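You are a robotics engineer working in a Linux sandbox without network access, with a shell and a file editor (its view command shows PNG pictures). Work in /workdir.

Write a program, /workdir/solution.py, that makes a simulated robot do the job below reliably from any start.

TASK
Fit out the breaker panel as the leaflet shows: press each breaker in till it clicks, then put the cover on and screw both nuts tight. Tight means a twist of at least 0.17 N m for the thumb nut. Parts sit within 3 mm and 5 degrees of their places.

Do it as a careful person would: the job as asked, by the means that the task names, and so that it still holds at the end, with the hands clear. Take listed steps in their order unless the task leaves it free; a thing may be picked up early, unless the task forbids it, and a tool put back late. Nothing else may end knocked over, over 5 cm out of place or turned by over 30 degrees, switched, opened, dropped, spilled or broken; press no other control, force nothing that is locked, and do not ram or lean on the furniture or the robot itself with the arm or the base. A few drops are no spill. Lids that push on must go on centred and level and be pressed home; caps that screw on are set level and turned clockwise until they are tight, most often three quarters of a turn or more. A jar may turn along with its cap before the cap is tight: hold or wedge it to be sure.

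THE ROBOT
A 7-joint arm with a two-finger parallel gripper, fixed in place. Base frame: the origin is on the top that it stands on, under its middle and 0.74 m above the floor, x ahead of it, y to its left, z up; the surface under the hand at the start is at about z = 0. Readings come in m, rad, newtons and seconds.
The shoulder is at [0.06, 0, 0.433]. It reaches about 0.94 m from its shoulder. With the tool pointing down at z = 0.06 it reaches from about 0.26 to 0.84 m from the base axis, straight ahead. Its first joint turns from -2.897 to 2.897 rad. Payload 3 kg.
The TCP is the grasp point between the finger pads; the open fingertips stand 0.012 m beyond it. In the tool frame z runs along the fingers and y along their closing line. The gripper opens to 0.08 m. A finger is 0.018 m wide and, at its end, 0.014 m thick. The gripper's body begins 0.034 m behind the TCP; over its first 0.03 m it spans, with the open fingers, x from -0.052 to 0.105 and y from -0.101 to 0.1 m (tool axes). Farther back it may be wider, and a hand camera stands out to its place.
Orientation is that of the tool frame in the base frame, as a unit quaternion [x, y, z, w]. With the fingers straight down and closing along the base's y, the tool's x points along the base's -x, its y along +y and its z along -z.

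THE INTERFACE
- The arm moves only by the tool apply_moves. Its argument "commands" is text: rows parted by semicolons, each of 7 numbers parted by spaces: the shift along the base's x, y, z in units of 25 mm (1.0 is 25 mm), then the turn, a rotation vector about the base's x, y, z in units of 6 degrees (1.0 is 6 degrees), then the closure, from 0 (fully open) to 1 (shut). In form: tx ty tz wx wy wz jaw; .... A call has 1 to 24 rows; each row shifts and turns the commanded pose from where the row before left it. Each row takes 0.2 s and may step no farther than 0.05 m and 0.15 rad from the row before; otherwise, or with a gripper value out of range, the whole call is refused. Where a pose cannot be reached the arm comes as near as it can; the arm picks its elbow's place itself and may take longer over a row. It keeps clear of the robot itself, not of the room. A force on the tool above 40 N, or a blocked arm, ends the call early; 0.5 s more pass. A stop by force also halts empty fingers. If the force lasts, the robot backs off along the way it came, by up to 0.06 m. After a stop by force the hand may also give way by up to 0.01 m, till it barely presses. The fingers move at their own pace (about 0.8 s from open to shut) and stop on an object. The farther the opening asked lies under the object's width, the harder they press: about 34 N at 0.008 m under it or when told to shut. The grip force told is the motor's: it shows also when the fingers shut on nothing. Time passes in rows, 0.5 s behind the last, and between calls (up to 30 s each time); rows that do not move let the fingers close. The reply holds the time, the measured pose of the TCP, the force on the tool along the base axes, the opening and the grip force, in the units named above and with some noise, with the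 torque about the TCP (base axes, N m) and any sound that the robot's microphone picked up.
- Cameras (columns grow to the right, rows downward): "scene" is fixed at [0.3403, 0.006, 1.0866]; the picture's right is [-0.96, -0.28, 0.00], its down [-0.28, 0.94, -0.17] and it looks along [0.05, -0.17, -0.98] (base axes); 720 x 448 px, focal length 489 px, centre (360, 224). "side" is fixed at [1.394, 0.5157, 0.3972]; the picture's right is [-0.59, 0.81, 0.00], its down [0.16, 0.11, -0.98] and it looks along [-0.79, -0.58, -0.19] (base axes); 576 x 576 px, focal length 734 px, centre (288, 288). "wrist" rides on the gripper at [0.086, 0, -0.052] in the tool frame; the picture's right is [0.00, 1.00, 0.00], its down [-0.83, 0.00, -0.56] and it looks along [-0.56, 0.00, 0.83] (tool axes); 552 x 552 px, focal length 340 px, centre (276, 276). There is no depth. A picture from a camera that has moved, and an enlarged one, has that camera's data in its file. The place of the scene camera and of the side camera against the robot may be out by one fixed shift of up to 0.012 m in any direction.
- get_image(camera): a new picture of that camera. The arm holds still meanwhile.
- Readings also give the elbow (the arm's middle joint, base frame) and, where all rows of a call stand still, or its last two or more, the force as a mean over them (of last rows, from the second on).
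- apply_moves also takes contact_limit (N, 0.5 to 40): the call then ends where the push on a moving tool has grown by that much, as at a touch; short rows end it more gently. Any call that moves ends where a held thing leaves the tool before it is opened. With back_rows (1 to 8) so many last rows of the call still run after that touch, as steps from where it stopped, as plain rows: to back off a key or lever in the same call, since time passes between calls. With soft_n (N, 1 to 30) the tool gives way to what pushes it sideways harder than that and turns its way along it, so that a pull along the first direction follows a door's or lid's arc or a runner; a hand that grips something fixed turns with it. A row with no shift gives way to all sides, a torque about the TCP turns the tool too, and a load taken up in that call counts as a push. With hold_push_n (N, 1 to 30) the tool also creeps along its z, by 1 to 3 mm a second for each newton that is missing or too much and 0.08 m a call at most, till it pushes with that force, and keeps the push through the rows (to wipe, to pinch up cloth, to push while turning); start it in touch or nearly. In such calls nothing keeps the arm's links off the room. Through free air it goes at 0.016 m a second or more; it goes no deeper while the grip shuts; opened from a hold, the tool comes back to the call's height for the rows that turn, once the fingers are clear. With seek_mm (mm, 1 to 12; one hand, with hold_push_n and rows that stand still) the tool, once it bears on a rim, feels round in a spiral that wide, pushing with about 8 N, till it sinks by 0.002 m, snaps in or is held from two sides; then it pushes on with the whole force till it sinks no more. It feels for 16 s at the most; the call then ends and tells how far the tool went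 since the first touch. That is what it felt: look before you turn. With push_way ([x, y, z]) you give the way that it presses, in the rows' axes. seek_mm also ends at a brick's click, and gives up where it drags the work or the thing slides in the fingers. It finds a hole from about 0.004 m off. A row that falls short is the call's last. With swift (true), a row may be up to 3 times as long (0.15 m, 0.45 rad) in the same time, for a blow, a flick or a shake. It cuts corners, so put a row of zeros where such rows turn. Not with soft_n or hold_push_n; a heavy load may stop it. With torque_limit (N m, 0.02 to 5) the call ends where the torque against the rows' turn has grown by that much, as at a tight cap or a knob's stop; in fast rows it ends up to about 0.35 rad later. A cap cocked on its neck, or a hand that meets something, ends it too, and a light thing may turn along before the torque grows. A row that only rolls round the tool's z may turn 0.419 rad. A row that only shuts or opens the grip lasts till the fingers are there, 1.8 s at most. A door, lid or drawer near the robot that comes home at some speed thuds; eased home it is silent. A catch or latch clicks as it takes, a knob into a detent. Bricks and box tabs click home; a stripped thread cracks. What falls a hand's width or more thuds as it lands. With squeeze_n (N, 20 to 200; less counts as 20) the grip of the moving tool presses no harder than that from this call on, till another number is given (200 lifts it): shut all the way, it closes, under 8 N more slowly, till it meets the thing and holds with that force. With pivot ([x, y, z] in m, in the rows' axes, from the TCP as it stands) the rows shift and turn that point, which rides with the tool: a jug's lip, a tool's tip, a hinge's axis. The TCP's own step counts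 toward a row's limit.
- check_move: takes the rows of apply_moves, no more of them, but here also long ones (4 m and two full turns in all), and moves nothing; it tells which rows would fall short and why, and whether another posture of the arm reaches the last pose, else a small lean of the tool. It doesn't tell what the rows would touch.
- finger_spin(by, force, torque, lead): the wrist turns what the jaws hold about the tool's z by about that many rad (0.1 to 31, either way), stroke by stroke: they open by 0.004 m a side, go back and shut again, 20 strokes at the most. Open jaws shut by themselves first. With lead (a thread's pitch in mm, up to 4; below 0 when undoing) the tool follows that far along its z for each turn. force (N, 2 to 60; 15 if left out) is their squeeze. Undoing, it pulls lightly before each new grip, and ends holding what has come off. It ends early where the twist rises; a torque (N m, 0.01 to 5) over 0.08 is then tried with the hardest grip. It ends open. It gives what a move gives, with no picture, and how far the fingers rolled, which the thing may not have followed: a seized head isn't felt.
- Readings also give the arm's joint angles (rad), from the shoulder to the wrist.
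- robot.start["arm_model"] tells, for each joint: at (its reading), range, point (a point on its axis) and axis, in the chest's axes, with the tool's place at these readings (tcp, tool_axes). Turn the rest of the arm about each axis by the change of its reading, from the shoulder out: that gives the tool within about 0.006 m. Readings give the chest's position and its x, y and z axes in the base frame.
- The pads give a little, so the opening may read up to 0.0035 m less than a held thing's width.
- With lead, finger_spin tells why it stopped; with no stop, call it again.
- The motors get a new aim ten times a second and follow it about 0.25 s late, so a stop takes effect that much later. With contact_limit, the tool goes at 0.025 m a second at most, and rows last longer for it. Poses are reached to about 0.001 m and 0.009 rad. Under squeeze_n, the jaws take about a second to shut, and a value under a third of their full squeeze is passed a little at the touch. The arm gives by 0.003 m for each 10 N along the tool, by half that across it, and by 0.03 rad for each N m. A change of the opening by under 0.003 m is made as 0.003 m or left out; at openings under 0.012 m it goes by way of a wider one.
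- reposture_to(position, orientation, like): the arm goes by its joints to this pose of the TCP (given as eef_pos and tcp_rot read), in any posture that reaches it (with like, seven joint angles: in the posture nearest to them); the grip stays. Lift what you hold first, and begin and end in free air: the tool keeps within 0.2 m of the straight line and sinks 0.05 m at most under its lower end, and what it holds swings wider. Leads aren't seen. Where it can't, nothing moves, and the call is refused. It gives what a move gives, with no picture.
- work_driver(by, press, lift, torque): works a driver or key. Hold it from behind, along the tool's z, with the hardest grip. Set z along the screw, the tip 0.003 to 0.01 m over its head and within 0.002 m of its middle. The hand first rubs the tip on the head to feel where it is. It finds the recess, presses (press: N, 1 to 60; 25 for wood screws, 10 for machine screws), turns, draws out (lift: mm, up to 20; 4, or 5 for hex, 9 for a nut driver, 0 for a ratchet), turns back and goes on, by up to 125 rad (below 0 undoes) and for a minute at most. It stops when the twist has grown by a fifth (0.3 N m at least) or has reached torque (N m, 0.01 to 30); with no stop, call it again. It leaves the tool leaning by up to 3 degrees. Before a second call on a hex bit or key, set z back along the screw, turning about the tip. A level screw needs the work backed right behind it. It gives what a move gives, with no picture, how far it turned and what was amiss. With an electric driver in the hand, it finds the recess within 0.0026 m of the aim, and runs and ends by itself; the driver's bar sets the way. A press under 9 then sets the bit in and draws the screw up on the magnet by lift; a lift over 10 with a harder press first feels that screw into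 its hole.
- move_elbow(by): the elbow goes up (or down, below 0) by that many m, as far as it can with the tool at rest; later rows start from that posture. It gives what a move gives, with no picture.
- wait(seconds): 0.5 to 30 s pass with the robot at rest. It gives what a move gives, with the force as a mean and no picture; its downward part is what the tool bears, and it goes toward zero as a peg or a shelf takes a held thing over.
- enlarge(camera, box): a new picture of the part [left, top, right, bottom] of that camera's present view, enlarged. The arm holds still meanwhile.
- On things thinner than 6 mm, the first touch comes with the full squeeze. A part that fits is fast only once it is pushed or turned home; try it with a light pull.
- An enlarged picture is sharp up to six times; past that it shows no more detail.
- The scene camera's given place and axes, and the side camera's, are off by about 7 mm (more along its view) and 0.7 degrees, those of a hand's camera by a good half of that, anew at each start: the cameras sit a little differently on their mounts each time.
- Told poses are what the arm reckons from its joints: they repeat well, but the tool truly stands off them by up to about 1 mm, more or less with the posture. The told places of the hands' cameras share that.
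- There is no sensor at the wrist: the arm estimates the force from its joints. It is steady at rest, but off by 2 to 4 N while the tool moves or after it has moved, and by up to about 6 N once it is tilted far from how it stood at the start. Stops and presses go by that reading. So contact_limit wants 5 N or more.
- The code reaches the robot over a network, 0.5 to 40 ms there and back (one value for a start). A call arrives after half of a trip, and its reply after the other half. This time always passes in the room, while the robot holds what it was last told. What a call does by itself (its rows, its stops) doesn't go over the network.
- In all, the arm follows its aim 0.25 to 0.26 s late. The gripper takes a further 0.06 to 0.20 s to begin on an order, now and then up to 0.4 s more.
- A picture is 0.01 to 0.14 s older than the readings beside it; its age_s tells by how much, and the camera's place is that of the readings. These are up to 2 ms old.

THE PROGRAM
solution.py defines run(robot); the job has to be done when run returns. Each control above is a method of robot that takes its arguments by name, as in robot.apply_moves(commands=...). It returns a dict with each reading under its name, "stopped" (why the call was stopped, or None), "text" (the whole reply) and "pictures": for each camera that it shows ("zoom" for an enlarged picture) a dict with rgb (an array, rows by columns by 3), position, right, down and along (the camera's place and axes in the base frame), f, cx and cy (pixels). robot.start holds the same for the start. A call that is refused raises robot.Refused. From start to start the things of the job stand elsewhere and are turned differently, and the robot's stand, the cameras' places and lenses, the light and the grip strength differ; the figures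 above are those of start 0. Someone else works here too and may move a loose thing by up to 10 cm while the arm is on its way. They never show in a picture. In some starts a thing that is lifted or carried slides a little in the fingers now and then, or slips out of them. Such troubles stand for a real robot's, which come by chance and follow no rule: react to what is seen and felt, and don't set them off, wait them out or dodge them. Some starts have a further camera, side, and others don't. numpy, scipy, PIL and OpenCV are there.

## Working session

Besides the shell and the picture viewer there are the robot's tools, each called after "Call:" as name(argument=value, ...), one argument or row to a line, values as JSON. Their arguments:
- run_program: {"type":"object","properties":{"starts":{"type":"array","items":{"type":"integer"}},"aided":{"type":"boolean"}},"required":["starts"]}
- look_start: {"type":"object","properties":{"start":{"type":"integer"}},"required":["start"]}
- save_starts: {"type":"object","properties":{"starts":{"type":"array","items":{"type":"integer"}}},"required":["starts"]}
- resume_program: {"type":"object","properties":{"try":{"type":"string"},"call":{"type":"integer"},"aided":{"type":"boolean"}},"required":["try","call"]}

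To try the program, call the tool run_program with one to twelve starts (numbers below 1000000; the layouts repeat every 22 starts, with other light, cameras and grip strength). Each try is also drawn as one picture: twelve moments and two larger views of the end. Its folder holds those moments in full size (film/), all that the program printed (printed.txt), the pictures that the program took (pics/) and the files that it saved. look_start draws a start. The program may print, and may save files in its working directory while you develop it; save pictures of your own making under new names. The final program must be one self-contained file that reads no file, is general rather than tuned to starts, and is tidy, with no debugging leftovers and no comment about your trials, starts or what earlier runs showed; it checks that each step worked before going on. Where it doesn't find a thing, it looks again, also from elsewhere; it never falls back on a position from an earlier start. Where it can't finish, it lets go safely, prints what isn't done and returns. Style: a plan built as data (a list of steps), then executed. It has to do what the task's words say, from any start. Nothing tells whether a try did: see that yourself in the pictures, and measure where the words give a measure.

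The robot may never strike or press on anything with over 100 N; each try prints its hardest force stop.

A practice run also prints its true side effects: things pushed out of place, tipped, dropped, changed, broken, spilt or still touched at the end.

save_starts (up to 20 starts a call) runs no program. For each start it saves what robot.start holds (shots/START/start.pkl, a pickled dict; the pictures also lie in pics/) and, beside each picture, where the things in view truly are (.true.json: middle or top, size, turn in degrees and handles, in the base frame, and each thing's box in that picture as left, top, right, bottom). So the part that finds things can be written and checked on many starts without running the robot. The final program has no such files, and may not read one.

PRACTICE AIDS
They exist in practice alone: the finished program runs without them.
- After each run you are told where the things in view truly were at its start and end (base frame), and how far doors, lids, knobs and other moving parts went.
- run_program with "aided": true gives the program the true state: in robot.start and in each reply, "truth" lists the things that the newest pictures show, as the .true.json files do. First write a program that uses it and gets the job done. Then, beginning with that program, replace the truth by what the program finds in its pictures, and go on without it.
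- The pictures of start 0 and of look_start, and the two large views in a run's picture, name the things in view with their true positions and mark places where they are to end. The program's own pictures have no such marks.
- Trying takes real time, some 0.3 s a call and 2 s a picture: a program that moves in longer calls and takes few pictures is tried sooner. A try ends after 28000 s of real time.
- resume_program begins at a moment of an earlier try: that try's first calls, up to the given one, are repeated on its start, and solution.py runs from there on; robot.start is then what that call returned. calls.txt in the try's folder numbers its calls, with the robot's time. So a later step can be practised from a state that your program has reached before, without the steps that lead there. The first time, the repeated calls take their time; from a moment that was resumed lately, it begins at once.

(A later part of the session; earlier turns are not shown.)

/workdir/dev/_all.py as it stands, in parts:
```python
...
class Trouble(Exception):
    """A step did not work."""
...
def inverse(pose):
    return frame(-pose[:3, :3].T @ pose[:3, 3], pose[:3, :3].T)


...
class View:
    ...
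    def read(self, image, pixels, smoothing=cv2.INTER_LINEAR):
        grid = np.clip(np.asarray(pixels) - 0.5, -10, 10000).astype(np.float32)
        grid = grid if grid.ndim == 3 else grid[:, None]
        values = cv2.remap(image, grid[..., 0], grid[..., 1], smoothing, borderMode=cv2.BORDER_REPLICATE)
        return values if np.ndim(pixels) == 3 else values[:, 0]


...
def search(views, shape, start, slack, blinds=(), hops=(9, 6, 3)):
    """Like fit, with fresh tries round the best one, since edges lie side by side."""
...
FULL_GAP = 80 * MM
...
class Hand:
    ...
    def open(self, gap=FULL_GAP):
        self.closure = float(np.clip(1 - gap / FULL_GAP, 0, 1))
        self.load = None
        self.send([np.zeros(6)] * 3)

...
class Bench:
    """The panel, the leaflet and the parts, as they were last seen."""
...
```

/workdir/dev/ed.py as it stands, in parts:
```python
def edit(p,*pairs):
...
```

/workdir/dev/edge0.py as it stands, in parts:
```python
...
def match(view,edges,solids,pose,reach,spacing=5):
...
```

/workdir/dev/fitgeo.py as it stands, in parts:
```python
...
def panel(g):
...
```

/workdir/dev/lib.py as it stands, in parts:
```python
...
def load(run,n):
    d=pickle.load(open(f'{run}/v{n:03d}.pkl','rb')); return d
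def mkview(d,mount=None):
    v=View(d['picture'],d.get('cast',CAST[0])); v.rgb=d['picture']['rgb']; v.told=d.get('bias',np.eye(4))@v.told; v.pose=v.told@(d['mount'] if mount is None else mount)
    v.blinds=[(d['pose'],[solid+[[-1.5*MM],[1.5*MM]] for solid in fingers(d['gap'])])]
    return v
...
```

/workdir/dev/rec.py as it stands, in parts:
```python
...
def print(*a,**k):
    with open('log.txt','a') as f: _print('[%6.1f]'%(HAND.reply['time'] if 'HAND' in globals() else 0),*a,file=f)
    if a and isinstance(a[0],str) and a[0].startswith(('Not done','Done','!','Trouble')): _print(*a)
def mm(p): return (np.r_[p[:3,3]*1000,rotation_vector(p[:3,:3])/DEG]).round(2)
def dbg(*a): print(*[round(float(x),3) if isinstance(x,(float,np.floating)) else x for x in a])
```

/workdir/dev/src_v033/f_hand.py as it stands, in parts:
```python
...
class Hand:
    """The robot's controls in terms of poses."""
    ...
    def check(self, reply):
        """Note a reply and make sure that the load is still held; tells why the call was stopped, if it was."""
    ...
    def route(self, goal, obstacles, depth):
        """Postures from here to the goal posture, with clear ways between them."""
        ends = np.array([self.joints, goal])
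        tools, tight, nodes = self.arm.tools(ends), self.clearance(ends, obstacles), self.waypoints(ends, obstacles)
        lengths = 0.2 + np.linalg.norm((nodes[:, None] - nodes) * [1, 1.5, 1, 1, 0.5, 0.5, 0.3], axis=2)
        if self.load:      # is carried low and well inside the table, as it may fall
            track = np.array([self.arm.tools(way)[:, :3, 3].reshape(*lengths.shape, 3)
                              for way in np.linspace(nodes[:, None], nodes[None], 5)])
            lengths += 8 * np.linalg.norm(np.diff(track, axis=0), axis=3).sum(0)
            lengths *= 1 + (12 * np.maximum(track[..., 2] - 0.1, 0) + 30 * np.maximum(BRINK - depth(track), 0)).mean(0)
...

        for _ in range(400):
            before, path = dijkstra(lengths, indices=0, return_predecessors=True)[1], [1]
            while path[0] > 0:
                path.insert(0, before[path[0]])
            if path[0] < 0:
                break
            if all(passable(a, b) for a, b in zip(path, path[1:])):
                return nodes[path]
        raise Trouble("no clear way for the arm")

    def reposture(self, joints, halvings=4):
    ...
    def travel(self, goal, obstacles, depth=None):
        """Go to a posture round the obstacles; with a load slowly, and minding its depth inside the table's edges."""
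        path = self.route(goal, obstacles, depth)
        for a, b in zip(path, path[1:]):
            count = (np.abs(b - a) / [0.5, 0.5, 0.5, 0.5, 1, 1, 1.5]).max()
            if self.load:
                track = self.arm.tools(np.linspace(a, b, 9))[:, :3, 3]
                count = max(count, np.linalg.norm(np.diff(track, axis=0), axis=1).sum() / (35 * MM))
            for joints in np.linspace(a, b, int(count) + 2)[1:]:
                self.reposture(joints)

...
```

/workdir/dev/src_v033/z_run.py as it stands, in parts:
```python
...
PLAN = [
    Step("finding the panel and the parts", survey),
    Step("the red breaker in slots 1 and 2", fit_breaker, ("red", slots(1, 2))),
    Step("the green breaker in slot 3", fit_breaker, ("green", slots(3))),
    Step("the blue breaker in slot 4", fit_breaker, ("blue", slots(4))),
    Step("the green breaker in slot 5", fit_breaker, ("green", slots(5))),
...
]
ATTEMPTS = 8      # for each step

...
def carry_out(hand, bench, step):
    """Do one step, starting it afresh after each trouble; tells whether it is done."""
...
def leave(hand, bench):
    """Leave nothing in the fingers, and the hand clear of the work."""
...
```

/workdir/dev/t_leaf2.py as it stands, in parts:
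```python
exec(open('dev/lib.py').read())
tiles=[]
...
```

View /workdir/v/leaf0.png

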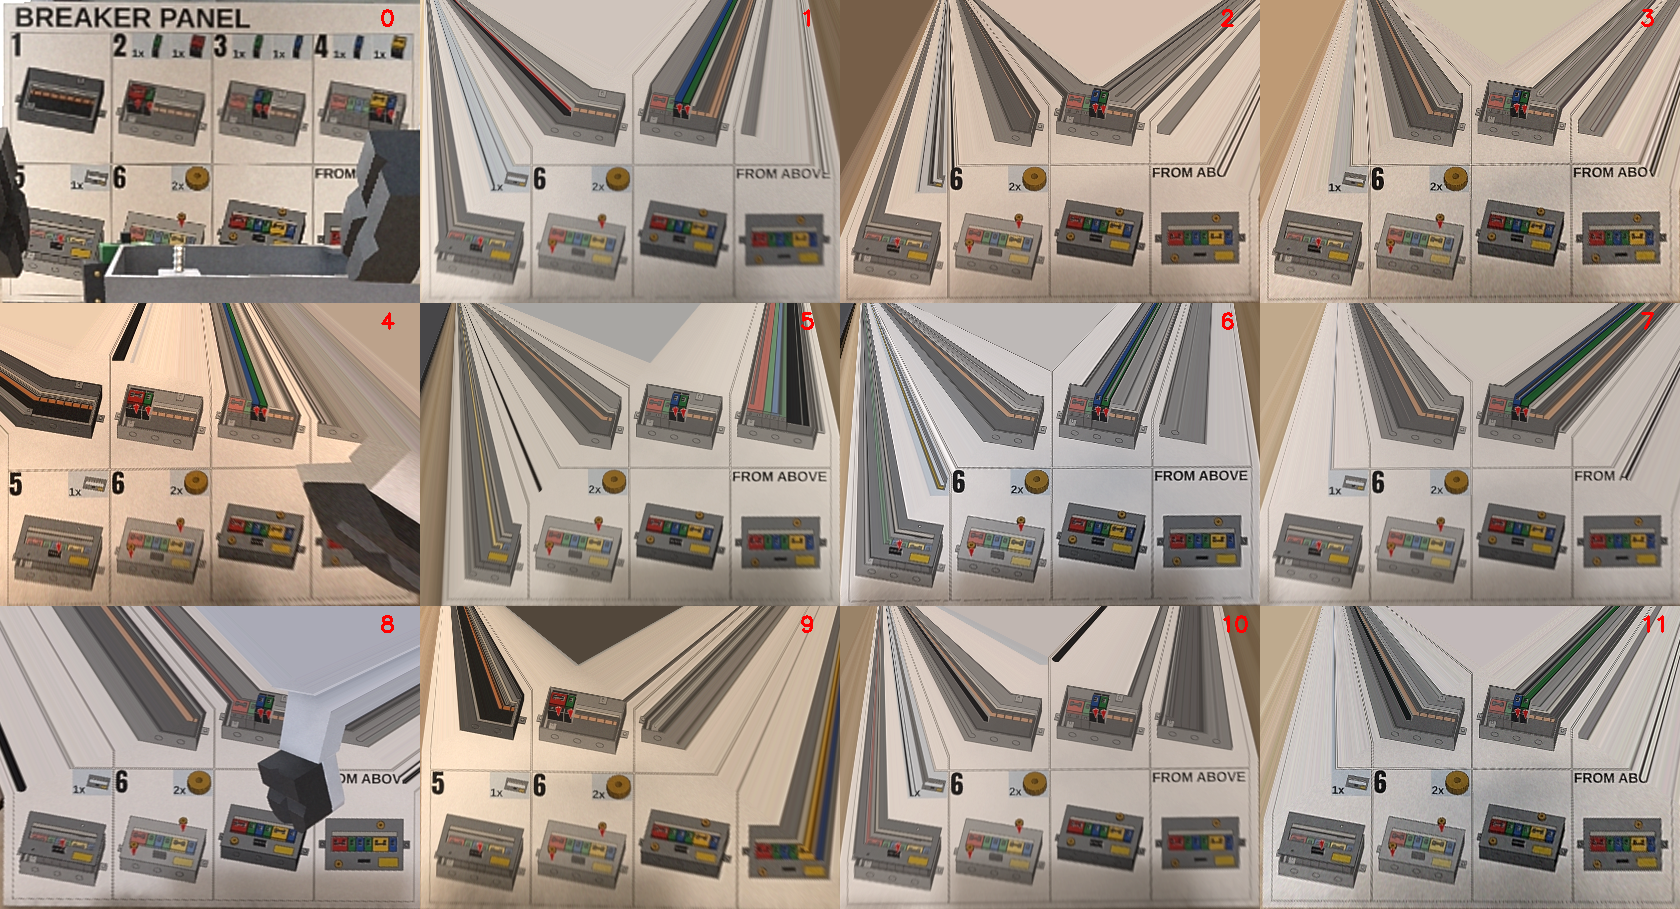

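View /workdir/v/leaf1.png

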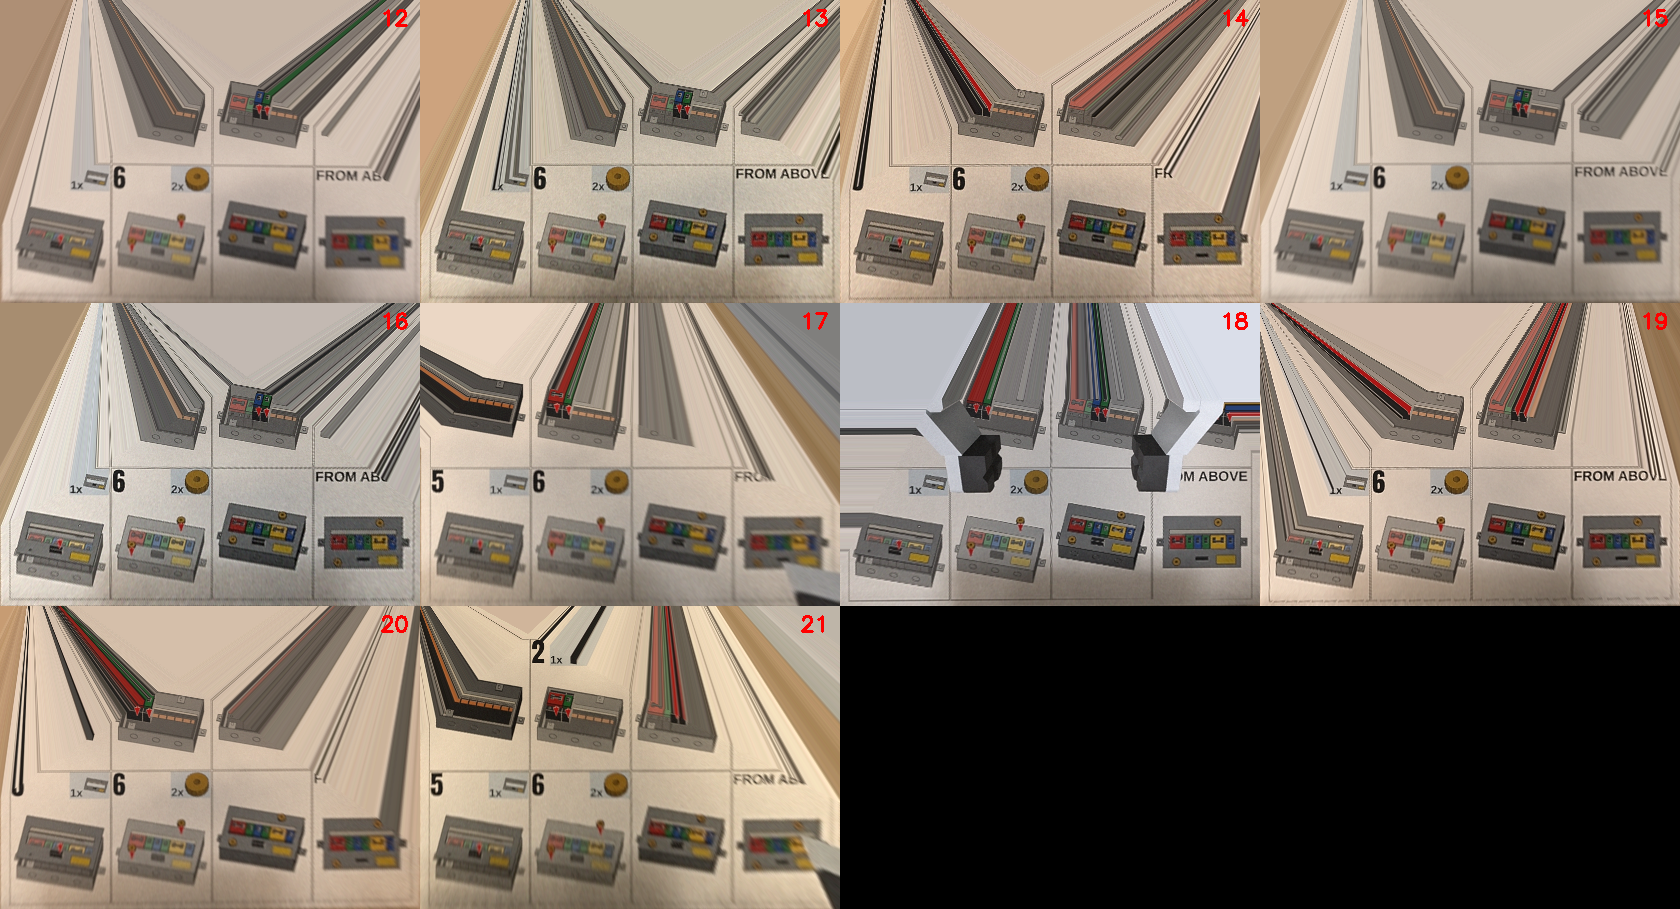

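```bash
cd /workdir; grep -v reposture_to runs/034_start15/log.txt | cut -c1-190 | awk -F'[][]' '$2>835 && $2<1010'; echo; grep -B12 -A25 "no clear way" runs/033_start20/log.txt | cut -c1-190
```

```text
[ 839.0]   shut 0.012 37.2 [-1.2 -1.6  2.4] [-0.54  0.47  0.82  0.05 -0.07  0.48]
[ 841.2]   slid? 0.777 0.941 [ 0.89  0.11 -0.3   0.11  0.06 -0.03]
[ 841.2]   in hand v 99 0.941 622 [ 0.89  0.11 -0.3   0.11  0.06 -0.03] gap 0.012 [ 0.4 -0.7 -1.7]
[ 850.0]   in hand v 100 0.957 620 [ 0.01 -0.01 -0.17 -0.21 -0.16 -0.04] gap 0.012 [-0.1  0.1 -1.6]
[ 850.0]   panel 0.579 38 [-0.4   0.27 -0.14 -0.   -0.    0.01]
[ 851.4]   in hand v 101 0.947 621 [-0.   -0.07 -0.08 -0.1  -0.02  0.03] gap 0.012 [ 0.7 -1.  -1.4]
[ 851.4]   panel 0.632 19 [-0.44 -0.   -0.07 -0.   -0.    0.  ]
[ 856.0]   lowered 0 0 4.737 [ 0.1 -1.5 -1.2]
[ 856.0]    [apply_moves t=857.7] stopped in row 6: the force on the tool changed by as much as was asked; the commanded pose now lies on the row's line, as far along as the tool got STOPPED
[ 858.8]   laid 0.337 [-0.4 -0.5 -1.6]
[ 864.8] after cover v 102 0.951 630 [-0.66  0.12  0.1   0.12 -0.13 -0.09] exact 0.952 [-0.64  0.12  0.1   0.1  -0.12 -0.09]
[ 864.8] grips for seat [0.0, 0.2, 0.45, 1.15, 0.0, 0.2] 144
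[ 864.8] pick nut w 0.024 lean 0.024 cost 0.628 play 0.014 roll 0.0 at [ 0.2458 -0.0879  0.0081] 
[ 873.6]   hover v 103 True 0.771 [ 0.47  0.49 -0.15  0.   -0.   -0.  ]
[ 880.1]   shut 0.0 28.9 [-0.4  0.4  2.1] [-0.49 -0.04  0.12  0.01 -0.02 -0.23]
[ 883.6] Trouble with the front nut: the nut part is not between the fingers.
[ 901.6]    groups 3 [(3, array([ 0.198, -0.122,  0.012]))]
[ 901.6]     tumbled 0.994 [0.81, 0.81, 0.81, 0.81, 0.81, 0.81, 0.81, 0.8] 0.84 387
[ 901.6]    made out nut 0.814 True [ 0.1983 -0.1216  0.0084] 0.005
[ 901.6] grips for seat [0.0, 0.2, 0.45, 1.15, 0.0, 0.2] 144
[ 901.6] pick nut w 0.024 lean 14.999 cost 0.949 play 0.014 roll 0.0 at [ 0.35   -0.165   0.0081] 
[ 921.7]   hover v 111 True 0.93 [ 1.17 -1.   -0.25  0.01 -0.    0.  ]
[ 928.3]   shut 0.024 37.0 [ 0.6 -1.4  2.2] [ 0.12  0.61 -0.73 -0.19 -0.    0.09]
[ 930.5]   in hand v 112 0.853 53 [ 0.35 -0.08  0.89  0.03  0.44  0.01] gap 0.024 [ 1.3 -1.2 -1.6]
[ 935.2]   in hand v 113 0.811 53 [ 0.01 -0.01  0.17  0.04 -1.05 -0.01] gap 0.024 [ 0.9  0.2 -0.2]
[ 941.6]   put [ 0.3526  0.1766 -1.2776] [-0.4  1.3  4.2]
[ 945.8]   stands v 114 True 0.729 [ 0.23  1.32 -0.13 -0.    0.    0.  ]
[ 945.8] pick nut w 0.024 lean 0.005 cost 0.306 play 0.014 roll 0.0 at [ 0.4835 -0.0689  0.0086] 
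[ 952.9]   hover v 115 True 0.873 [-0.39 -0.66 -0.3  -0.01 -0.   -0.  ]
[ 959.2]   shut 0.024 36.6 [-0.3  0.   1.6] [ 0.3  -0.31  0.66  0.05  0.09 -0.25]
[ 961.3]   in hand v 116 0.97 60 [-0.52 -0.04  0.15  0.13  0.6   0.  ] gap 0.024 [-1.1 -0.7 -0.6]
[ 966.6]   in hand v 117 0.945 60 [-0.2   0.01  0.19  0.04 -0.58  0.01] gap 0.024 [0.3 0.3 0. ]
[ 966.6]   panel 0.912 12 [-0.23 -0.29  0.05  0.    0.    0.  ]
[ 968.2]   in hand v 118 0.961 60 [-0.11  0.01  0.12  0.06 -0.31  0.  ] gap 0.024 [0.4 0.2 0.5]
[ 968.2]   panel 0.778 12 [-0.22 -0.46  0.09 -0.    0.    0.  ]
[ 969.4]    [apply_moves t=971.5] stopped in row 8: the force on the tool changed by as much as was asked; the commanded pose now lies on the row's line, as far along as the tool got STOPPED
[ 972.6]   nut touch 5.474 [-1.   3.1  2. ] [-0.49 -0.38 -5.48 -0.23 -0.16 -0.08]
[ 972.6]    [finger_spin t=1016.6] fingers rolled: 12.008 | strokes: 5  [-0.5, -0.6, 0.8]

[1126.6]   nut at 123 0.966 [ 0.03 -0.58  4.86  0.03  0.    0.  ]
[1127.6]    [finger_spin t=1184.2] fingers rolled: 12.008 | strokes: 6  [1.2, -1.4, -1.9]
[1184.2]   nut at 124 0.974 [ 0.46 -0.42  3.14  0.03  0.02  0.  ]
[1185.2]    [finger_spin t=1241.0] fingers rolled: 12.008 | strokes: 6  [-0.6, -0.2, -0.5]
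[1241.0]   nut at 125 0.941 [ 0.15 -0.08  0.58  0.01  0.02 -0.  ]
[1242.0]    [finger_spin t=1258.1] fingers rolled: 1.85 | strokes: 3 | stopped: the twist at the wrist rose to the torque asked for STOPPED [0.0, 0.2, -2.1]
[1261.8] after nut v 126 0.917 48 [ 0.14 -0.76  1.55  0.01  0.01  0.  ]
[1261.8] grips for seat [0.0, 0.2, 0.45, 1.15, 0.0, 0.2] 144
[1261.8] pick nut w 0.024 lean 10.009 cost 2.726 play 0.014 roll 0.0 at [ 0.1475 -0.2054  0.0077] 
[1276.0]   hover v 127 True 0.636 [ 0.71 -0.78 -0.11 -0.    0.    0.  ]
[1282.8]   shut 0.024 44.0 [-0.8  0.4 -0.3] [ 0.68 -0.41 -0.96 -0.03  0.06 -0.03]
[1285.0]   in hand v 128 1.0 64 [-1.35 -0.07  1.12  0.22  0.62  0.06] gap 0.024 [ 0.  -0.3 -1.3]
[1285.0] Trouble with the back nut: no clear way for the arm.
[1315.2]   slid? 0.121 0.977 [-0.3   0.01  2.52 -0.12  0.68 -0.03]
[1315.2]   in hand v 129 0.977 63 [-0.3   0.01  2.52 -0.12  0.68 -0.03] gap 0.023 [-1.3 -0.3 -0.7]
[1319.6]    [apply_moves t=1321.4] stopped in row 6: the force on the tool changed by as much as was asked; the commanded pose now lies on the row's line, as far along as the tool got STOPPE
[1322.5]   put [-0.5763  0.0472 -0.3051] [0.3 0.7 0.6]
[1326.5]   stands v 130 True 0.785 [-0.37 -0.74 -0.03  0.    0.    0.  ]
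[1326.5] grips for seat [0.0, 0.2, 0.45, 1.15, 0.0, 0.2] 144
[1326.5] pick nut w 0.024 lean 0.002 cost 0.289 play 0.014 roll 0.0 at [ 0.4799 -0.0862  0.0072] 
[1334.9]   hover v 131 True 0.907 [-0.34  0.55 -0.05 -0.   -0.01  0.  ]
[1341.6]   shut 0.024 44.2 [-1.2  0.4 -0.1] [-0.63  0.85 -0.03  0.2   0.31  0.02]
[1343.8]   in hand v 132 0.998 62 [ 0.03 -0.09  0.61  0.01 -0.6   0.01] gap 0.024 [-0.7 -0.4 -0.8]
[1354.1]   in hand v 133 0.959 62 [ 0.06  0.01 -0.08  0.02  0.52  0.  ] gap 0.024 [1.1 1.3 0.3]
[1354.1]   panel 0.889 12 [ 0.26  0.14  0.04  0.    0.   -0.  ]
[1355.7]   in hand v 134 0.948 62 [ 0.03  0.01 -0.02  0.03  0.07  0.  ] gap 0.024 [-0.7  0.2 -1.3]
[1355.7]   panel 0.917 12 [ 0.32  0.15  0.05  0.    0.   -0.  ]
[1356.9]    [apply_moves t=1359.0] stopped in row 8: the force on the tool changed by as much as was asked; the commanded pose now lies on the row's line, as far along as the tool got STOPPE
[1360.1]   nut touch 6.207 [-0.5 -0.6 -0.3] [-0.01 -0.14 -6.21  0.16 -0.23 -0.12]
[1360.1]    [finger_spin t=1416.0] fingers rolled: 12.008 | strokes: 6  [-0.5, -0.4, -1.2]
[1416.0]   nut at 135 0.965 [ 0.07  0.13  4.35 -0.02  0.   -0.  ]
[1417.0]    [finger_spin t=1473.1] fingers rolled: 12.008 | strokes: 6  [0.5, 0.1, -1.4]
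[1473.1]   nut at 136 0.998 [ 0.24 -0.25  2.97  0.02  0.03 -0.  ]
[1474.0]    [finger_spin t=1521.2] fingers rolled: 12.008 | strokes: 5  [-0.8, -0.1, -0.6]
[1521.2]   nut at 137 0.98 [-0.19 -0.04  0.55  0.02  0.03 -0.  ]
[1522.2]    [finger_spin t=1546.6] fingers rolled: 1.501 | strokes: 3 | stopped: the twist at the wrist rose to the torque asked for STOPPED [-0.3, 0.4, -0.2]
[1550.3] after nut v 138 0.889 48 [-0.01  0.27 -0.3   0.   -0.    0.  ]
[1551.8] Done: the panel is fitted out.
```

```bash
cd /workdir; cat > dev/t_drops.py <<'E'
import glob,re
for r in sorted(glob.glob('runs/02[1-9]_*')+glob.glob('runs/03*')):
    try: L=open(r+'/log.txt').read().splitlines()
    except: continue
    out=[];n=0
    for l in L:
        m=re.match(r'\[\s*([\d.]+)\]',l)
        if not m: continue
        t=float(m[1])
        if '] pick' in l: kind=l.split()[l.split().index('pick')+1]; n+=1
        if '  shut' in l: t0=t
        m=re.search(r't=([\d.]+)\].*left the tool',l)
        if m: out.append('%s:%.1f'%(kind[:2],float(m[1])-t0))
    if out: print(r[5:],n,out)
E
python3 dev/t_drops.py
```

```text
021_start2 20 ['gr:3.8', 'bl:1.7', 'ye:7.9']
021_start7 17 ['co:1.4', 'co:1.2']
025_start11 28 ['re:4.1', 'ye:7.9', 'bl:5.9', 'bl:8.5', 'bl:1.9', 'co:6.2']
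025_start13 23 ['gr:6.5', 'gr:1.5', 'gr:3.6']
025_start2 27 ['gr:4.9', 'gr:5.2', 'gr:7.1', 'gr:5.7', 'gr:10.9', 'ye:4.9', 'ye:9.8', 'nu:5.1']
025_start7 20 ['gr:4.7', 'gr:14.1', 'gr:139.7', 'bl:6.7']
028_start11 13 ['gr:4.6', 'gr:3.9', 'gr:4.9']
028_start4 25 ['re:5.4', 'bl:4.2', 'ye:4.9', 'bl:1.6', 'bl:1.7']
029_start11 14 ['re:4.8', 'bl:5.3', 'bl:8.2', 'gr:1.5', 'gr:4.6']
029_start8 19 ['re:2.0']
033_start11 25 ['gr:1.8', 'gr:1.5', 'nu:1.6', 'nu:7.2']
033_start20 24 ['gr:1.6', 'gr:12.4', 'ye:9.5', 'bl:1.3', 'bl:11.6']
034_start15 23 ['gr:6.9', 'gr:1.9']
034_start6 27 ['re:4.9', 'gr:1.5', 'ye:1.5', 'bl:7.2', 'bl:6.7', 'bl:1.7', 'bl:11.3', 'nu:2.1']
```

```bash
cd /workdir; cat > /tmp/e.py <<'E'
exec(open('/workdir/dev/ed.py').read())
edit('f_hand.py',
('''        """Postures from here to the goal posture, with clear ways between them."""''','''        """Postures from here to the goal posture, with clear ways between them; none if these waypoints give no way."""'''),
("""                return nodes[path]
        raise Trouble("no clear way for the arm")
""","""                return list(nodes[path])
        return []
"""),
("""        path = self.route(goal, obstacles, depth)
""","""        path = next(filter(None, (self.route(goal, obstacles, depth) for _ in range(4))), None)
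        if not path:
            raise Trouble("no clear way for the arm")
"""))
edit('z_run.py',("ATTEMPTS = 8 ","ATTEMPTS = 14 "))
E
python3 /tmp/e.py
cat > dev/e11.py <<'E'
# stress test: let go of parts over the panel on purpose
_st=dict(seat=None,done=set(),rng=None,d=0)
KINDS=('red','green','blue','yellow','cover','nut')
def _drop(hand):
    _st['done'].add(_st['key']); _st['seat']=None
    ld=hand.load; dbg('FORCED DROP',ld.part.kind,mm(inverse(hand._bench.panel)@hand.pose@ld.pose))
    g=min(1,max(0,1-(ld.taken.grip.width+0.006)/FULL_GAP))
    hand.robot.apply_moves(commands='; '.join(['0 0 0 0 0 0 %.3f'%g]*4))
    hand.check(hand.robot.apply_moves(commands='; '.join(['0 0 0 0 0 0 1']*6)))
_go_over=go_over
def go_over(hand,bench,seats,held,rise):
    if _st['rng'] is None: _st['rng']=np.random.default_rng(int(abs(bench.panel[0,3]*1e6)))
    key=tuple(seats[0][:3,3].round(3))
    if hand.load and key not in _st['done'] and hand.load.part.kind in KINDS:
        _st.update(seat=bench.panel@seats[0],key=key,d=_st['rng'].uniform(-0.02,0.11))
    try:
        r=_go_over(hand,bench,seats,held,rise)
        if _st['seat'] is not None: _drop(hand)
    finally: _st['seat']=None
    return r
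_rep=Hand.reposture
def _reposture(self,joints,halvings=4):
    _rep(self,joints,halvings)
    if self.load and _st['seat'] is not None and np.linalg.norm(((self.pose@self.load.pose)-_st['seat'])[:2,3])<_st['d']: _drop(self)
Hand.reposture=_reposture
ATTEMPTS=5
def run(robot):
    hand,bench=Hand(robot),Bench()
    for step in PLAN:
        if not carry_out(hand,bench,step):
            print('Not done',step.name); break
    else: print('Done')
    leave(hand,bench)
E
python3 dev/build.py dev/e11.py
```

```text
(no output)
```

Call:
run_program(
  starts=[0,1,3,5,9,10],
  aided=true,
)

```text
start 0: the program ran to its end; ended at 1698 s after 856 calls; force stops 0; side effects: none; picture: runs/035_start0/film.png
truly, at the start (base frame, m): panel cover middle [0.116, -0.302, 0.03], turned 111.0 degrees; red double breaker middle [0.435, -0.098, 0.025], turned 114.0 degrees; green breaker middle [0.465, -0.404, 0.037], turned -79.0 degrees; blue breaker middle [0.68, -0.471, 0.012], turned 77.0 degrees; green breaker middle [0.687, -0.188, 0.012], turned 42.0 degrees; yellow double breaker middle [0.567, -0.052, 0.025], turned 170.0 degrees; blue breaker middle [0.32, -0.094, 0.012], turned -50.0 degrees; thumb nut middle [0.583, -0.321, 0.007], turned 131.0 degrees; thumb nut middle [0.593, -0.146, 0.007], turned 66.0 degrees; cover rest middle [0.116, -0.302, 0.009], turned -159.0 degrees; blue knob middle [-0.065, -0.365, 0.019], turned 0.0 degrees; blue cartridge middle [-0.065, -0.275, 0.027], turned -110.0 degrees; panel leaflet middle [0.382, -0.565, 0.133], turned 179.0 degrees; red knob middle [-0.15, -0.365, 0.019], turned 0.0 degrees; red cartridge middle [-0.14, -0.275, 0.027], turned -160.0 degrees; bonnet nut middle [-0.065, -0.19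, 0.006], turned 0.0 degrees
truly, at the end (base frame, m): panel cover middle [0.351, -0.295, 0.079], turned -180.0 degrees; red double breaker middle [0.426, -0.295, 0.051], turned 180.0 degrees; green breaker middle [0.337, -0.295, 0.051], turned 180.0 degrees; blue breaker middle [0.261, -0.295, 0.051], turned 180.0 degrees; green breaker middle [0.388, -0.295, 0.051], turned 180.0 degrees; yellow double breaker middle [0.299, -0.295, 0.051], turned -180.0 degrees; blue breaker middle [0.363, -0.295, 0.051], turned 180.0 degrees; thumb nut middle [0.43, -0.234, 0.076], turned 125.0 degrees; thumb nut middle [0.3, -0.356, 0.076], turned 18.0 degrees; panel leaflet middle [0.382, -0.566, 0.133], turned 178.0 degrees; cover rest middle [0.116, -0.302, 0.009], turned -159.0 degrees; blue knob middle [-0.065, -0.365, 0.019], turned 0.0 degrees; blue cartridge middle [-0.065, -0.275, 0.027], turned -110.0 degrees; bonnet nut middle [-0.065, -0.19, 0.006], turned 0.0 degrees
Trouble with the red breaker in slots 1 and 2: the red part has fallen.
Trouble with the green breaker in slot 3: the green part has fallen.
Trouble with the blue breaker in slot 4: the blue part has fallen.
Trouble with the green breaker in slot 5: the green part has fallen.
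Trouble with the yellow breaker in slots 6 and 7: the yellow part has fallen.
Trouble with the blue breaker in slot 8: the blue part has fallen.
Trouble with the cover: the cover part has fallen.
Trouble with the front nut: the nut part has fallen.
Trouble with the back nut: the nut part has fallen.
Done

start 1: the program ran to its end; ended at 1776 s after 923 calls; force stops 0; side effects: none; picture: runs/035_start1/film.png
truly, at the start (base frame, m): panel cover middle [0.379, 0.111, 0.03], turned 117.0 degrees; red double breaker middle [0.811, 0.402, 0.025], turned 83.0 degrees; green breaker middle [0.74, 0.162, 0.012], turned -41.0 degrees; blue breaker middle [0.455, 0.379, 0.012], turned 126.0 degrees; green breaker middle [0.531, 0.291, 0.037], turned -67.0 degrees; yellow double breaker middle [0.736, 0.327, 0.025], turned -126.0 degrees; blue breaker middle [0.644, 0.524, 0.012], turned 65.0 degrees; thumb nut middle [0.67, 0.302, 0.007], turned -161.0 degrees; thumb nut middle [0.629, 0.388, 0.007], turned -148.0 degrees; cover rest middle [0.379, 0.111, 0.009], turned -153.0 degrees; bonnet nut middle [0.23, -0.039, 0.006], turned 45.0 degrees
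truly, at the end (base frame, m): panel cover middle [0.598, 0.18, 0.079], turned -135.0 degrees; red double breaker middle [0.651, 0.234, 0.051], turned -135.0 degrees; green breaker middle [0.589, 0.171, 0.051], turned -135.0 degrees; blue breaker middle [0.607, 0.189, 0.051], turned -135.0 degrees; green breaker middle [0.624, 0.207, 0.051], turned -135.0 degrees; yellow double breaker middle [0.562, 0.144, 0.051], turned -135.0 degrees; blue breaker middle [0.535, 0.117, 0.051], turned -135.0 degrees; thumb nut middle [0.605, 0.102, 0.076], turned 137.0 degrees; thumb nut middle [0.611, 0.28, 0.076], turned -167.0 degrees; panel leaflet middle [0.791, -0.013, 0.133], turned -135.0 degrees; cover rest middle [0.378, 0.111, 0.009], turned -153.0 degrees; blue knob middle [0.354, -0.163, 0.019], turned 45.0 degrees; blue cartridge middle [0.29, -0.099, 0.027], turned -65.0 degrees; bonnet nut middle [0.23, -0.039, 0.006], turned 45.0 degrees
Trouble with the red breaker in slots 1 and 2: the red part has fallen.
Trouble with the green breaker in slot 3: the green part has fallen.
Trouble with the blue breaker in slot 4: the blue part has fallen.
Trouble with the green breaker in slot 5: the green part has fallen.
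Trouble with the yellow breaker in slots 6 and 7: the yellow part has fallen.
Trouble with the blue breaker in slot 8: the blue part has fallen.
Trouble with the cover: the cover part has fallen.
Trouble with the front nut: the nut part has fallen.
Trouble with the back nut: the nut part has fallen.
Done

start 3: the program ran to its end; ended at 805 s after 555 calls; force stops 0; side effects: none; picture: runs/035_start3/film.png
truly, at the start (base frame, m): panel cover middle [0.049, -0.298, 0.03], turned 113.0 degrees; red double breaker middle [0.617, -0.34, 0.025], turned -9.0 degrees; green breaker middle [0.392, -0.018, 0.012], turned 20.0 degrees; blue breaker middle [0.616, -0.19, 0.012], turned -173.0 degrees; green breaker middle [0.442, -0.131, 0.012], turned 87.0 degrees; yellow double breaker middle [0.239, -0.096, 0.025], turned -64.0 degrees; blue breaker middle [0.491, -0.283, 0.012], turned 43.0 degrees; thumb nut middle [0.564, -0.045, 0.007], turned 28.0 degrees; thumb nut middle [0.507, -0.381, 0.007], turned -104.0 degrees
truly, at the end (base frame, m): panel cover middle [0.049, -0.298, 0.03], turned 113.0 degrees; red double breaker middle [0.376, -0.295, 0.051], turned 180.0 degrees; green breaker middle [0.42, -0.086, 0.037], turned 100.0 degrees; blue breaker middle [0.616, -0.19, 0.012], turned -173.0 degrees; green breaker middle [0.338, -0.295, 0.051], turned 180.0 degrees; yellow double breaker middle [0.239, -0.096, 0.025], turned -64.0 degrees; blue breaker middle [0.491, -0.283, 0.012], turned 43.0 degrees; thumb nut middle [0.564, -0.045, 0.007], turned 28.0 degrees; thumb nut middle [0.507, -0.381, 0.007], turned -104.0 degrees; cover rest middle [0.049, -0.298, 0.009], turned -157.0 degrees
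Trouble with the red breaker in slots 1 and 2: the red part has fallen.
Trouble with the green breaker in slot 3: the green part has fallen.
Trouble with the green breaker in slot 3: the breaker did not click in.
Trouble with the green breaker in slot 3: the breaker did not click in.
Trouble with the green breaker in slot 3: the breaker did not click in.
Trouble with the green breaker in slot 3: the breaker did not click in.
Not done the green breaker in slot 3

start 5: the program ran to its end; ended at 754 s after 470 calls; force stops 0; side effects: none; picture: runs/035_start5/film.png
truly, at the start (base frame, m): panel cover middle [0.313, 0.008, 0.03], turned 139.0 degrees; red double breaker middle [0.712, 0.347, 0.025], turned -64.0 degrees; green breaker middle [0.422, 0.161, 0.037], turned -34.0 degrees; blue breaker middle [0.831, 0.276, 0.012], turned 136.0 degrees; green breaker middle [0.496, 0.487, 0.012], turned 66.0 degrees; yellow double breaker middle [0.593, 0.287, 0.025], turned 21.0 degrees; blue breaker middle [0.635, 0.433, 0.012], turned 165.0 degrees; thumb nut middle [0.487, 0.312, 0.007], turned -88.0 degrees; thumb nut middle [0.668, 0.108, 0.007], turned 69.0 degrees; cover rest middle [0.313, 0.008, 0.009], turned -131.0 degrees
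truly, at the end (base frame, m): panel cover middle [0.313, 0.008, 0.03], turned 139.0 degrees; red double breaker middle [0.581, 0.163, 0.051], turned -135.0 degrees; green breaker middle [0.554, 0.136, 0.051], turned -135.0 degrees; blue breaker middle [0.831, 0.276, 0.012], turned 136.0 degrees; green breaker middle [0.454, 0.08, 0.034], turned -123.0 degrees; yellow double breaker middle [0.595, 0.288, 0.025], turned 19.0 degrees; blue breaker middle [0.536, 0.118, 0.051], turned -135.0 degrees; thumb nut middle [0.389, 0.419, 0.007], turned 98.0 degrees; thumb nut middle [0.668, 0.108, 0.007], turned 69.0 degrees; cover rest middle [0.313, 0.008, 0.009], turned -131.0 degrees; panel leaflet middle [0.736, -0.041, 0.133], turned -140.0 degrees; blue cartridge middle [0.219, -0.17, 0.027], turned -65.0 degrees; blue knob middle [0.283, -0.233, 0.019], turned 45.0 degrees; bonnet nut middle [0.159, -0.11, 0.006], turned 45.0 degrees; red cartridge middle [0.166, -0.223, 0.027], turned -115.0 degrees
Trouble with the red breaker in slots 1 and 2: the red part has fallen.
Trouble with the green breaker in slot 3: the green part has fallen.
Trouble with the blue breaker in slot 4: the blue part has fallen.
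Trouble with the green breaker in slot 5: the green part has fallen.
Trouble with the green breaker in slot 5: the green part offers no grip within reach.
Trouble with the green breaker in slot 5: the green part offers no grip within reach.
Trouble with the green breaker in slot 5: the green part offers no grip within reach.
Trouble with the green breaker in slot 5: the green part offers no grip within reach.
Not done the green breaker in slot 5

start 9: the program ran to its end; ended at 850 s after 532 calls; force stops 0; side effects: none; picture: runs/035_start9/film.png
truly, at the start (base frame, m): panel cover middle [0.238, 0.244, 0.03], turned 175.0 degrees; red double breaker middle [0.442, 0.666, 0.025], turned 135.0 degrees; green breaker middle [0.401, 0.51, 0.037], turned 156.0 degrees; blue breaker middle [0.151, 0.422, 0.012], turned -38.0 degrees; green breaker middle [0.149, 0.761, 0.012], turned 102.0 degrees; yellow double breaker middle [0.087, 0.536, 0.025], turned -42.0 degrees; blue breaker middle [0.245, 0.643, 0.012], turned 67.0 degrees; thumb nut middle [0.332, 0.654, 0.007], turned 48.0 degrees; thumb nut middle [0.065, 0.381, 0.007], turned 109.0 degrees; panel leaflet middle [0.552, 0.372, 0.133], turned -87.0 degrees; cover rest middle [0.238, 0.244, 0.009], turned -95.0 degrees
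truly, at the end (base frame, m): panel cover middle [0.238, 0.244, 0.03], turned 175.0 degrees; red double breaker middle [0.295, 0.526, 0.051], turned -90.0 degrees; green breaker middle [0.295, 0.488, 0.051], turned -90.0 degrees; blue breaker middle [-0.021, 0.676, 0.012], turned -53.0 degrees; green breaker middle [0.265, 0.389, 0.033], turned -180.0 degrees; yellow double breaker middle [0.087, 0.536, 0.025], turned -42.0 degrees; blue breaker middle [0.295, 0.463, 0.051], turned -90.0 degrees; thumb nut middle [0.332, 0.654, 0.007], turned 48.0 degrees; thumb nut middle [0.065, 0.381, 0.007], turned 109.0 degrees; cover rest middle [0.238, 0.244, 0.009], turned -95.0 degrees; panel leaflet middle [0.552, 0.372, 0.133], turned -87.0 degrees; blue cartridge middle [0.275, 0.035, 0.027], turned -20.0 degrees; bonnet nut middle [0.19, 0.035, 0.006], turned 90.0 degrees; blue knob middle [0.365, 0.035, 0.019], turned 90.0 degrees; red cartridge middle [0.275, -0.04, 0.027], turned -70.0 degrees; bonnet nut middle [0.19, -0.04, 0.006], turned 90.0 degrees
Trouble with the red breaker in slots 1 and 2: the red part has fallen.
Trouble with the green breaker in slot 3: the green part has fallen.
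Trouble with the blue breaker in slot 4: the blue part has fallen.
Trouble with the green breaker in slot 5: the green part has fallen.
Trouble with the green breaker in slot 5: the green part offers no grip within reach.
Trouble with the green breaker in slot 5: the green part offers no grip within reach.
Trouble with the green breaker in slot 5: the green part offers no grip within reach.
Trouble with the green breaker in slot 5: the green part offers no grip within reach.
Not done the green breaker in slot 5

start 10: the program ran to its end; ended at 696 s after 491 calls; force stops 0; side effects: none; picture: runs/035_start10/film.png
truly, at the start (base frame, m): panel cover middle [0.299, -0.055, 0.03], turned 132.0 degrees; red double breaker middle [0.69, 0.399, 0.025], turned 161.0 degrees; green breaker middle [0.484, 0.401, 0.012], turned -175.0 degrees; blue breaker middle [0.777, 0.271, 0.012], turned -166.0 degrees; green breaker middle [0.6, 0.457, 0.012], turned 147.0 degrees; yellow double breaker middle [0.343, 0.154, 0.025], turned 98.0 degrees; blue breaker middle [0.705, 0.194, 0.012], turned -108.0 degrees; thumb nut middle [0.54, 0.329, 0.007], turned 119.0 degrees; thumb nut middle [0.507, -0.073, 0.007], turned -104.0 degrees
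truly, at the end (base frame, m): panel cover middle [0.299, -0.055, 0.03], turned 132.0 degrees; red double breaker middle [0.441, 0.29, 0.034], turned -146.0 degrees; green breaker middle [0.484, 0.401, 0.012], turned -175.0 degrees; blue breaker middle [0.777, 0.271, 0.012], turned -166.0 degrees; green breaker middle [0.6, 0.457, 0.012], turned 147.0 degrees; yellow double breaker middle [0.343, 0.154, 0.025], turned 98.0 degrees; blue breaker middle [0.705, 0.194, 0.012], turned -108.0 degrees; thumb nut middle [0.54, 0.329, 0.007], turned 119.0 degrees
Trouble with the red breaker in slots 1 and 2: the red part has fallen.
Trouble with the red breaker in slots 1 and 2: no loose red part was found.
Trouble with the red breaker in slots 1 and 2: no loose red part was found.
Trouble with the red breaker in slots 1 and 2: no loose red part was found.
Trouble with the red breaker in slots 1 and 2: no loose red part was found.
Not done the red breaker in slots 1 and 2
```

```bash
cd /workdir; for s in 3 5 9 10; do echo == $s; grep -v "\[reposture_to\|\[apply" runs/035_start$s/log.txt | awk '/FORCED/{n++; buf=""} {buf=buf"\n"$0} END{print buf}' | cut -c1-170 | head -32; done
```

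```text
== 3

[ 306.4] FORCED DROP green [-38.36   0.43 107.97  -0.05   0.03  -0.11]
[ 310.0] Trouble with the green breaker in slot 3: the green part has fallen.
[ 328.4]    groups 3 [(3, array([ 0.337, -0.296,  0.072]))]
[ 328.4]     tumbled 0.799 [0.35, 0.35, 0.35, 0.31, 0.31, 0.3, 0.3, 0.29] 0.441 497
[ 354.1]    groups 3 [(2, array([ 0.771, -0.387,  0.031]))]
[ 379.0]    groups 3 [(2, array([ 0.772, -0.399,  0.018]))]
[ 407.3]    groups 3 [(3, array([ 0.338, -0.295,  0.07 ]))]
[ 407.3]     tumbled 0.825 [0.38, 0.33, 0.32, 0.31, 0.31, 0.31, 0.3, 0.29] 0.486 590
[ 429.0]    groups 3 [(3, array([ 0.337, -0.295,  0.07 ]))]
[ 429.0]     tumbled 0.811 [0.42, 0.4, 0.38, 0.36, 0.34, 0.28, 0.28, 0.27] 0.579 563
[ 483.9]    groups 3 [(2, array([ 0.773, -0.392,  0.024]))]
[ 483.9] grips for seat [np.float64(0.0), np.float64(0.7)] 2
[ 483.9] pick green w 0.044 lean 30.07 cost 1.669 play 0.014 roll 0.0 at [ 0.392  -0.0171  0.0105] 
[ 496.4]   hover v 78 True 0.605 [ 0.34  0.45 -1.19 -0.08  0.09  0.08]
[ 505.1]   shut 0.044 35.0 [ 1.9 -0.2  3. ] [ 0.65  0.08 -0.57  0.1  -0.09  0.34]
[ 507.3]   slid? 0.778 0.97 [-0.46  0.16 -0.79  0.19  0.34 -0.22]
[ 507.3]   in hand v 79 0.97 106 [-0.46  0.16 -0.79  0.19  0.34 -0.22] gap 0.044 [ 1.6 -1.1 -1.2]
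[ 514.5]   in hand v 80 0.981 107 [ 0.02 -0.03  0.03  0.07 -0.02  0.06] gap 0.044 [ 0.9 -0.4 -1. ]
[ 521.5]   put [-0.0764  0.0093  0.2729] [-0.1 -0.3  0.2]
[ 525.7]   stands v 81 True 0.7 [-0.61  0.12 -1.02  0.    0.04 -0.01]
[ 525.7] pick green w 0.044 lean 0.036 cost 0.059 play 0.014 roll 0.0 at [ 0.4206 -0.071   0.0359] 
[ 531.4]   hover v 82 True 0.705 [ 0.23 -0.54 -0.11 -0.01  0.04 -0.02]
[ 538.3]   shut 0.044 35.0 [ 1.1 -1.4  1.1] [-0.9  -0.83  0.   -0.01  0.24  0.15]
[ 540.5]   in hand v 83 0.789 324 [ 0.92  0.05 -0.47 -0.1  -0.21 -0.22] gap 0.044 [ 0.9 -1.  -1.1]
[ 551.4]   in hand v 84 0.763 324 [ 0.12  0.05 -0.1   0.09 -0.16 -0.02] gap 0.044 [ 2.4  1.3 -1.5]
[ 551.4]   panel 0.958 513 [ 0.41 -0.21  0.15 -0.    0.   -0.03]
[ 558.6]   in hand v 85 0.754 321 [-0.15 -0.03  0.15 -0.05  0.19 -0.05] gap 0.044 [ 1.6 -1.3 -1.9]
[ 558.6]   panel 0.947 509 [ 0.36 -0.11 -0.05 -0.    0.   -0.03]
[ 565.5]   in hand v 86 0.776 325 [-0.01  0.05 -0.12 -0.03  0.27  0.05] gap 0.044 [ 1.1 -1.8 -1.3]
[ 565.5]   panel 0.956 508 [ 0.34 -0.18  0.11 -0.    0.   -0.04]
[ 572.4] Trouble with the green breaker in slot 3: the breaker did not click in.
== 5

[ 652.3] FORCED DROP green [  5.1  -57.25  97.63  -0.43  -0.19 -21.32]
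[ 655.9] Trouble with the green breaker in slot 5: the green part has fallen.
[ 674.9]    groups 3 [(3, array([0.47 , 0.065, 0.042]))]
[ 674.9]     tumbled 0.943 [0.76, 0.76, 0.76, 0.75, 0.43, 0.3, 0.3, 0.27] 0.818 631
[ 674.9]    made out green 0.759 False [0.4541 0.0808 0.0352] 90.0
[ 674.9] grips for seat [np.float64(0.0), np.float64(0.55)] 2
[ 674.9] Trouble with the green breaker in slot 5: the green part offers no grip within reach.
[ 696.9]    groups 3 [(3, array([0.469, 0.065, 0.041]))]
[ 696.9]     tumbled 0.946 [0.69, 0.69, 0.69, 0.61, 0.37, 0.34, 0.31, 0.26] 0.767 560
[ 696.9]    made out green 0.694 False [0.4541 0.0807 0.0351] 90.001
[ 696.9] grips for seat [np.float64(0.0), np.float64(0.55)] 2
[ 696.9] Trouble with the green breaker in slot 5: the green part offers no grip within reach.
[ 723.6]    groups 3 [(3, array([0.47 , 0.066, 0.043]))]
[ 723.6]     tumbled 0.937 [0.76, 0.76, 0.76, 0.39, 0.39, 0.38, 0.34, 0.3] 0.822 633
[ 723.6]    made out green 0.761 False [0.4539 0.0809 0.0353] 90.0
[ 723.6] grips for seat [np.float64(0.0), np.float64(0.55)] 2
[ 723.6] Trouble with the green breaker in slot 5: the green part offers no grip within reach.
[ 744.4]    groups 3 [(3, array([0.469, 0.065, 0.041]))]
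[ 744.4]     tumbled 0.945 [0.73, 0.73, 0.73, 0.73, 0.73, 0.31, 0.27, 0.27] 0.801 559
[ 744.4]    made out green 0.731 False [0.454  0.0806 0.0351] 90.001
[ 744.4] grips for seat [np.float64(0.0), np.float64(0.55)] 2
[ 744.4] Trouble with the green breaker in slot 5: the green part offers no grip within reach.
[ 744.4] Not done the green breaker in slot 5
== 9

[ 753.0] FORCED DROP green [-48.85 -22.01 108.69   0.44  -0.33 -29.66]
[ 756.8] Trouble with the green breaker in slot 5: the green part has fallen.
[ 768.3]    groups 3 [(3, array([0.256, 0.37 , 0.042]))]
[ 768.3]     tumbled 0.921 [0.56, 0.52, 0.35, 0.32, 0.32, 0.31, 0.3, 0.28] 0.659 648
[ 768.3]    made out green 0.561 False [0.2654 0.3882 0.032 ] 85.38
[ 768.3] grips for seat [np.float64(0.0), np.float64(0.54)] 2
[ 768.3] Trouble with the green breaker in slot 5: the green part offers no grip within reach.
[ 796.5]    groups 3 [(3, array([0.255, 0.37 , 0.041]))]
[ 796.5]     tumbled 0.919 [0.68, 0.67, 0.6, 0.35, 0.3, 0.27, 0.25, 0.23] 0.771 631
[ 796.5]    made out green 0.675 False [0.2655 0.3882 0.032 ] 84.974
[ 796.5] grips for seat [np.float64(0.0), np.float64(0.54)] 2
[ 796.5] Trouble with the green breaker in slot 5: the green part offers no grip within reach.
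[ 820.4]    groups 3 [(3, array([0.255, 0.37 , 0.04 ]))]
[ 820.4]     tumbled 0.932 [0.71, 0.7, 0.55, 0.3, 0.3, 0.28, 0.28, 0.24] 0.837 601
[ 820.4]    made out green 0.709 False [0.2654 0.3882 0.0321] 85.428
[ 820.4] grips for seat [np.float64(0.0), np.float64(0.54)] 2
[ 820.4] Trouble with the green breaker in slot 5: the green part offers no grip within reach.
[ 841.3]    groups 3 [(3, array([0.255, 0.37 , 0.041]))]
[ 841.3]     tumbled 0.938 [0.72, 0.49, 0.42, 0.36, 0.33, 0.29, 0.25, 0.23] 0.823 613
[ 841.3]    made out green 0.721 False [0.2656 0.3881 0.0323] 85.48
[ 841.3] grips for seat [np.float64(0.0), np.float64(0.54)] 2
[ 841.3] Trouble with the green breaker in slot 5: the green part offers no grip within reach.
[ 841.3] Not done the green breaker in slot 5
== 10

[ 125.6] FORCED DROP red [-62.68 -87.62  95.93   0.14  -0.35  40.09]
[ 129.4] Trouble with the red breaker in slots 1 and 2: the red part has fallen.
[ 146.2]    groups 1 []
[ 156.3]    groups 0 []
[ 179.6]    groups 1 []
[ 216.0]    groups 0 []
[ 239.3]    groups 1 []
[ 255.8]    groups 1 []
[ 276.1] grips for seat [np.float64(0.0), np.float64(0.58)] 2
[ 296.1]    groups 0 []
[ 312.2]    groups 0 []
[ 341.2]    groups 0 []
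[ 368.5] Trouble with the red breaker in slots 1 and 2: no loose red part was found.
[ 370.6] grips for seat [np.float64(0.0), np.float64(0.58)] 2
[ 388.6]    groups 0 []
[ 404.2]    groups 1 []
[ 420.4]    groups 1 []
[ 444.0]    groups 0 []
[ 475.0] Trouble with the red breaker in slots 1 and 2: no loose red part was found.
[ 476.7] grips for seat [np.float64(0.0), np.float64(0.58)] 2
[ 496.5]    groups 0 []
[ 514.6]    groups 1 []
[ 531.8]    groups 1 []
[ 557.5]    groups 0 []
[ 586.8] Trouble with the red breaker in slots 1 and 2: no loose red part was found.
[ 588.5] grips for seat [np.float64(0.0), np.float64(0.58)] 2
[ 606.7]    groups 0 []
[ 623.6]    groups 1 []
[ 640.3]    groups 1 []
[ 665.3]    groups 0 []
[ 694.5] Trouble with the red breaker in slots 1 and 2: no loose red part was found.
```

```bash
cd /workdir; cat > dev/t_show.py <<'E'
exec(open('dev/lib.py').read())
import sys
tiles=[]
for a in sys.argv[1:]:
    run,ns=a.split(':')
    for n in ns.split(','):
        d=load('runs/'+run,int(n)); v=mkview(d); im=v.rgb[...,::-1].copy(); im=cv2.resize(im,(460,460)); cv2.putText(im,run+' '+n,(5,20),0,0.6,(0,0,255),2); tiles.append(im)
while len(tiles)%3: tiles.append(0*tiles[0])
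cv2.imwrite('v/a.png',np.vstack([np.hstack(tiles[k:k+3]) for k in range(0,len(tiles),3)]))
E
for s in 3 5 9 10; do grep -B3 FORCED runs/035_start$s/log.txt | grep "in hand v" | tail -1 | cut -c1-40; ls runs/035_start$s/v*.pkl | tail -1; done
```

```text
[ 297.7]   in hand v 43 0.838 321 [-0.08
runs/035_start3/v109.pkl
[ 645.4]   in hand v 93 0.905 310 [-0.63
runs/035_start5/v109.pkl
[ 745.8]   in hand v 100 0.865 301 [-0.3
runs/035_start9/v116.pkl
[ 117.3]   in hand v 25 0.775 349 [ 1.4 
runs/035_start10/v162.pkl
```

```bash
cd /workdir; python3 dev/t_show.py 035_start3:45,46,47 035_start5:107,108 035_start9:114 035_start10:26,28,29
```

```text
(no output)
```

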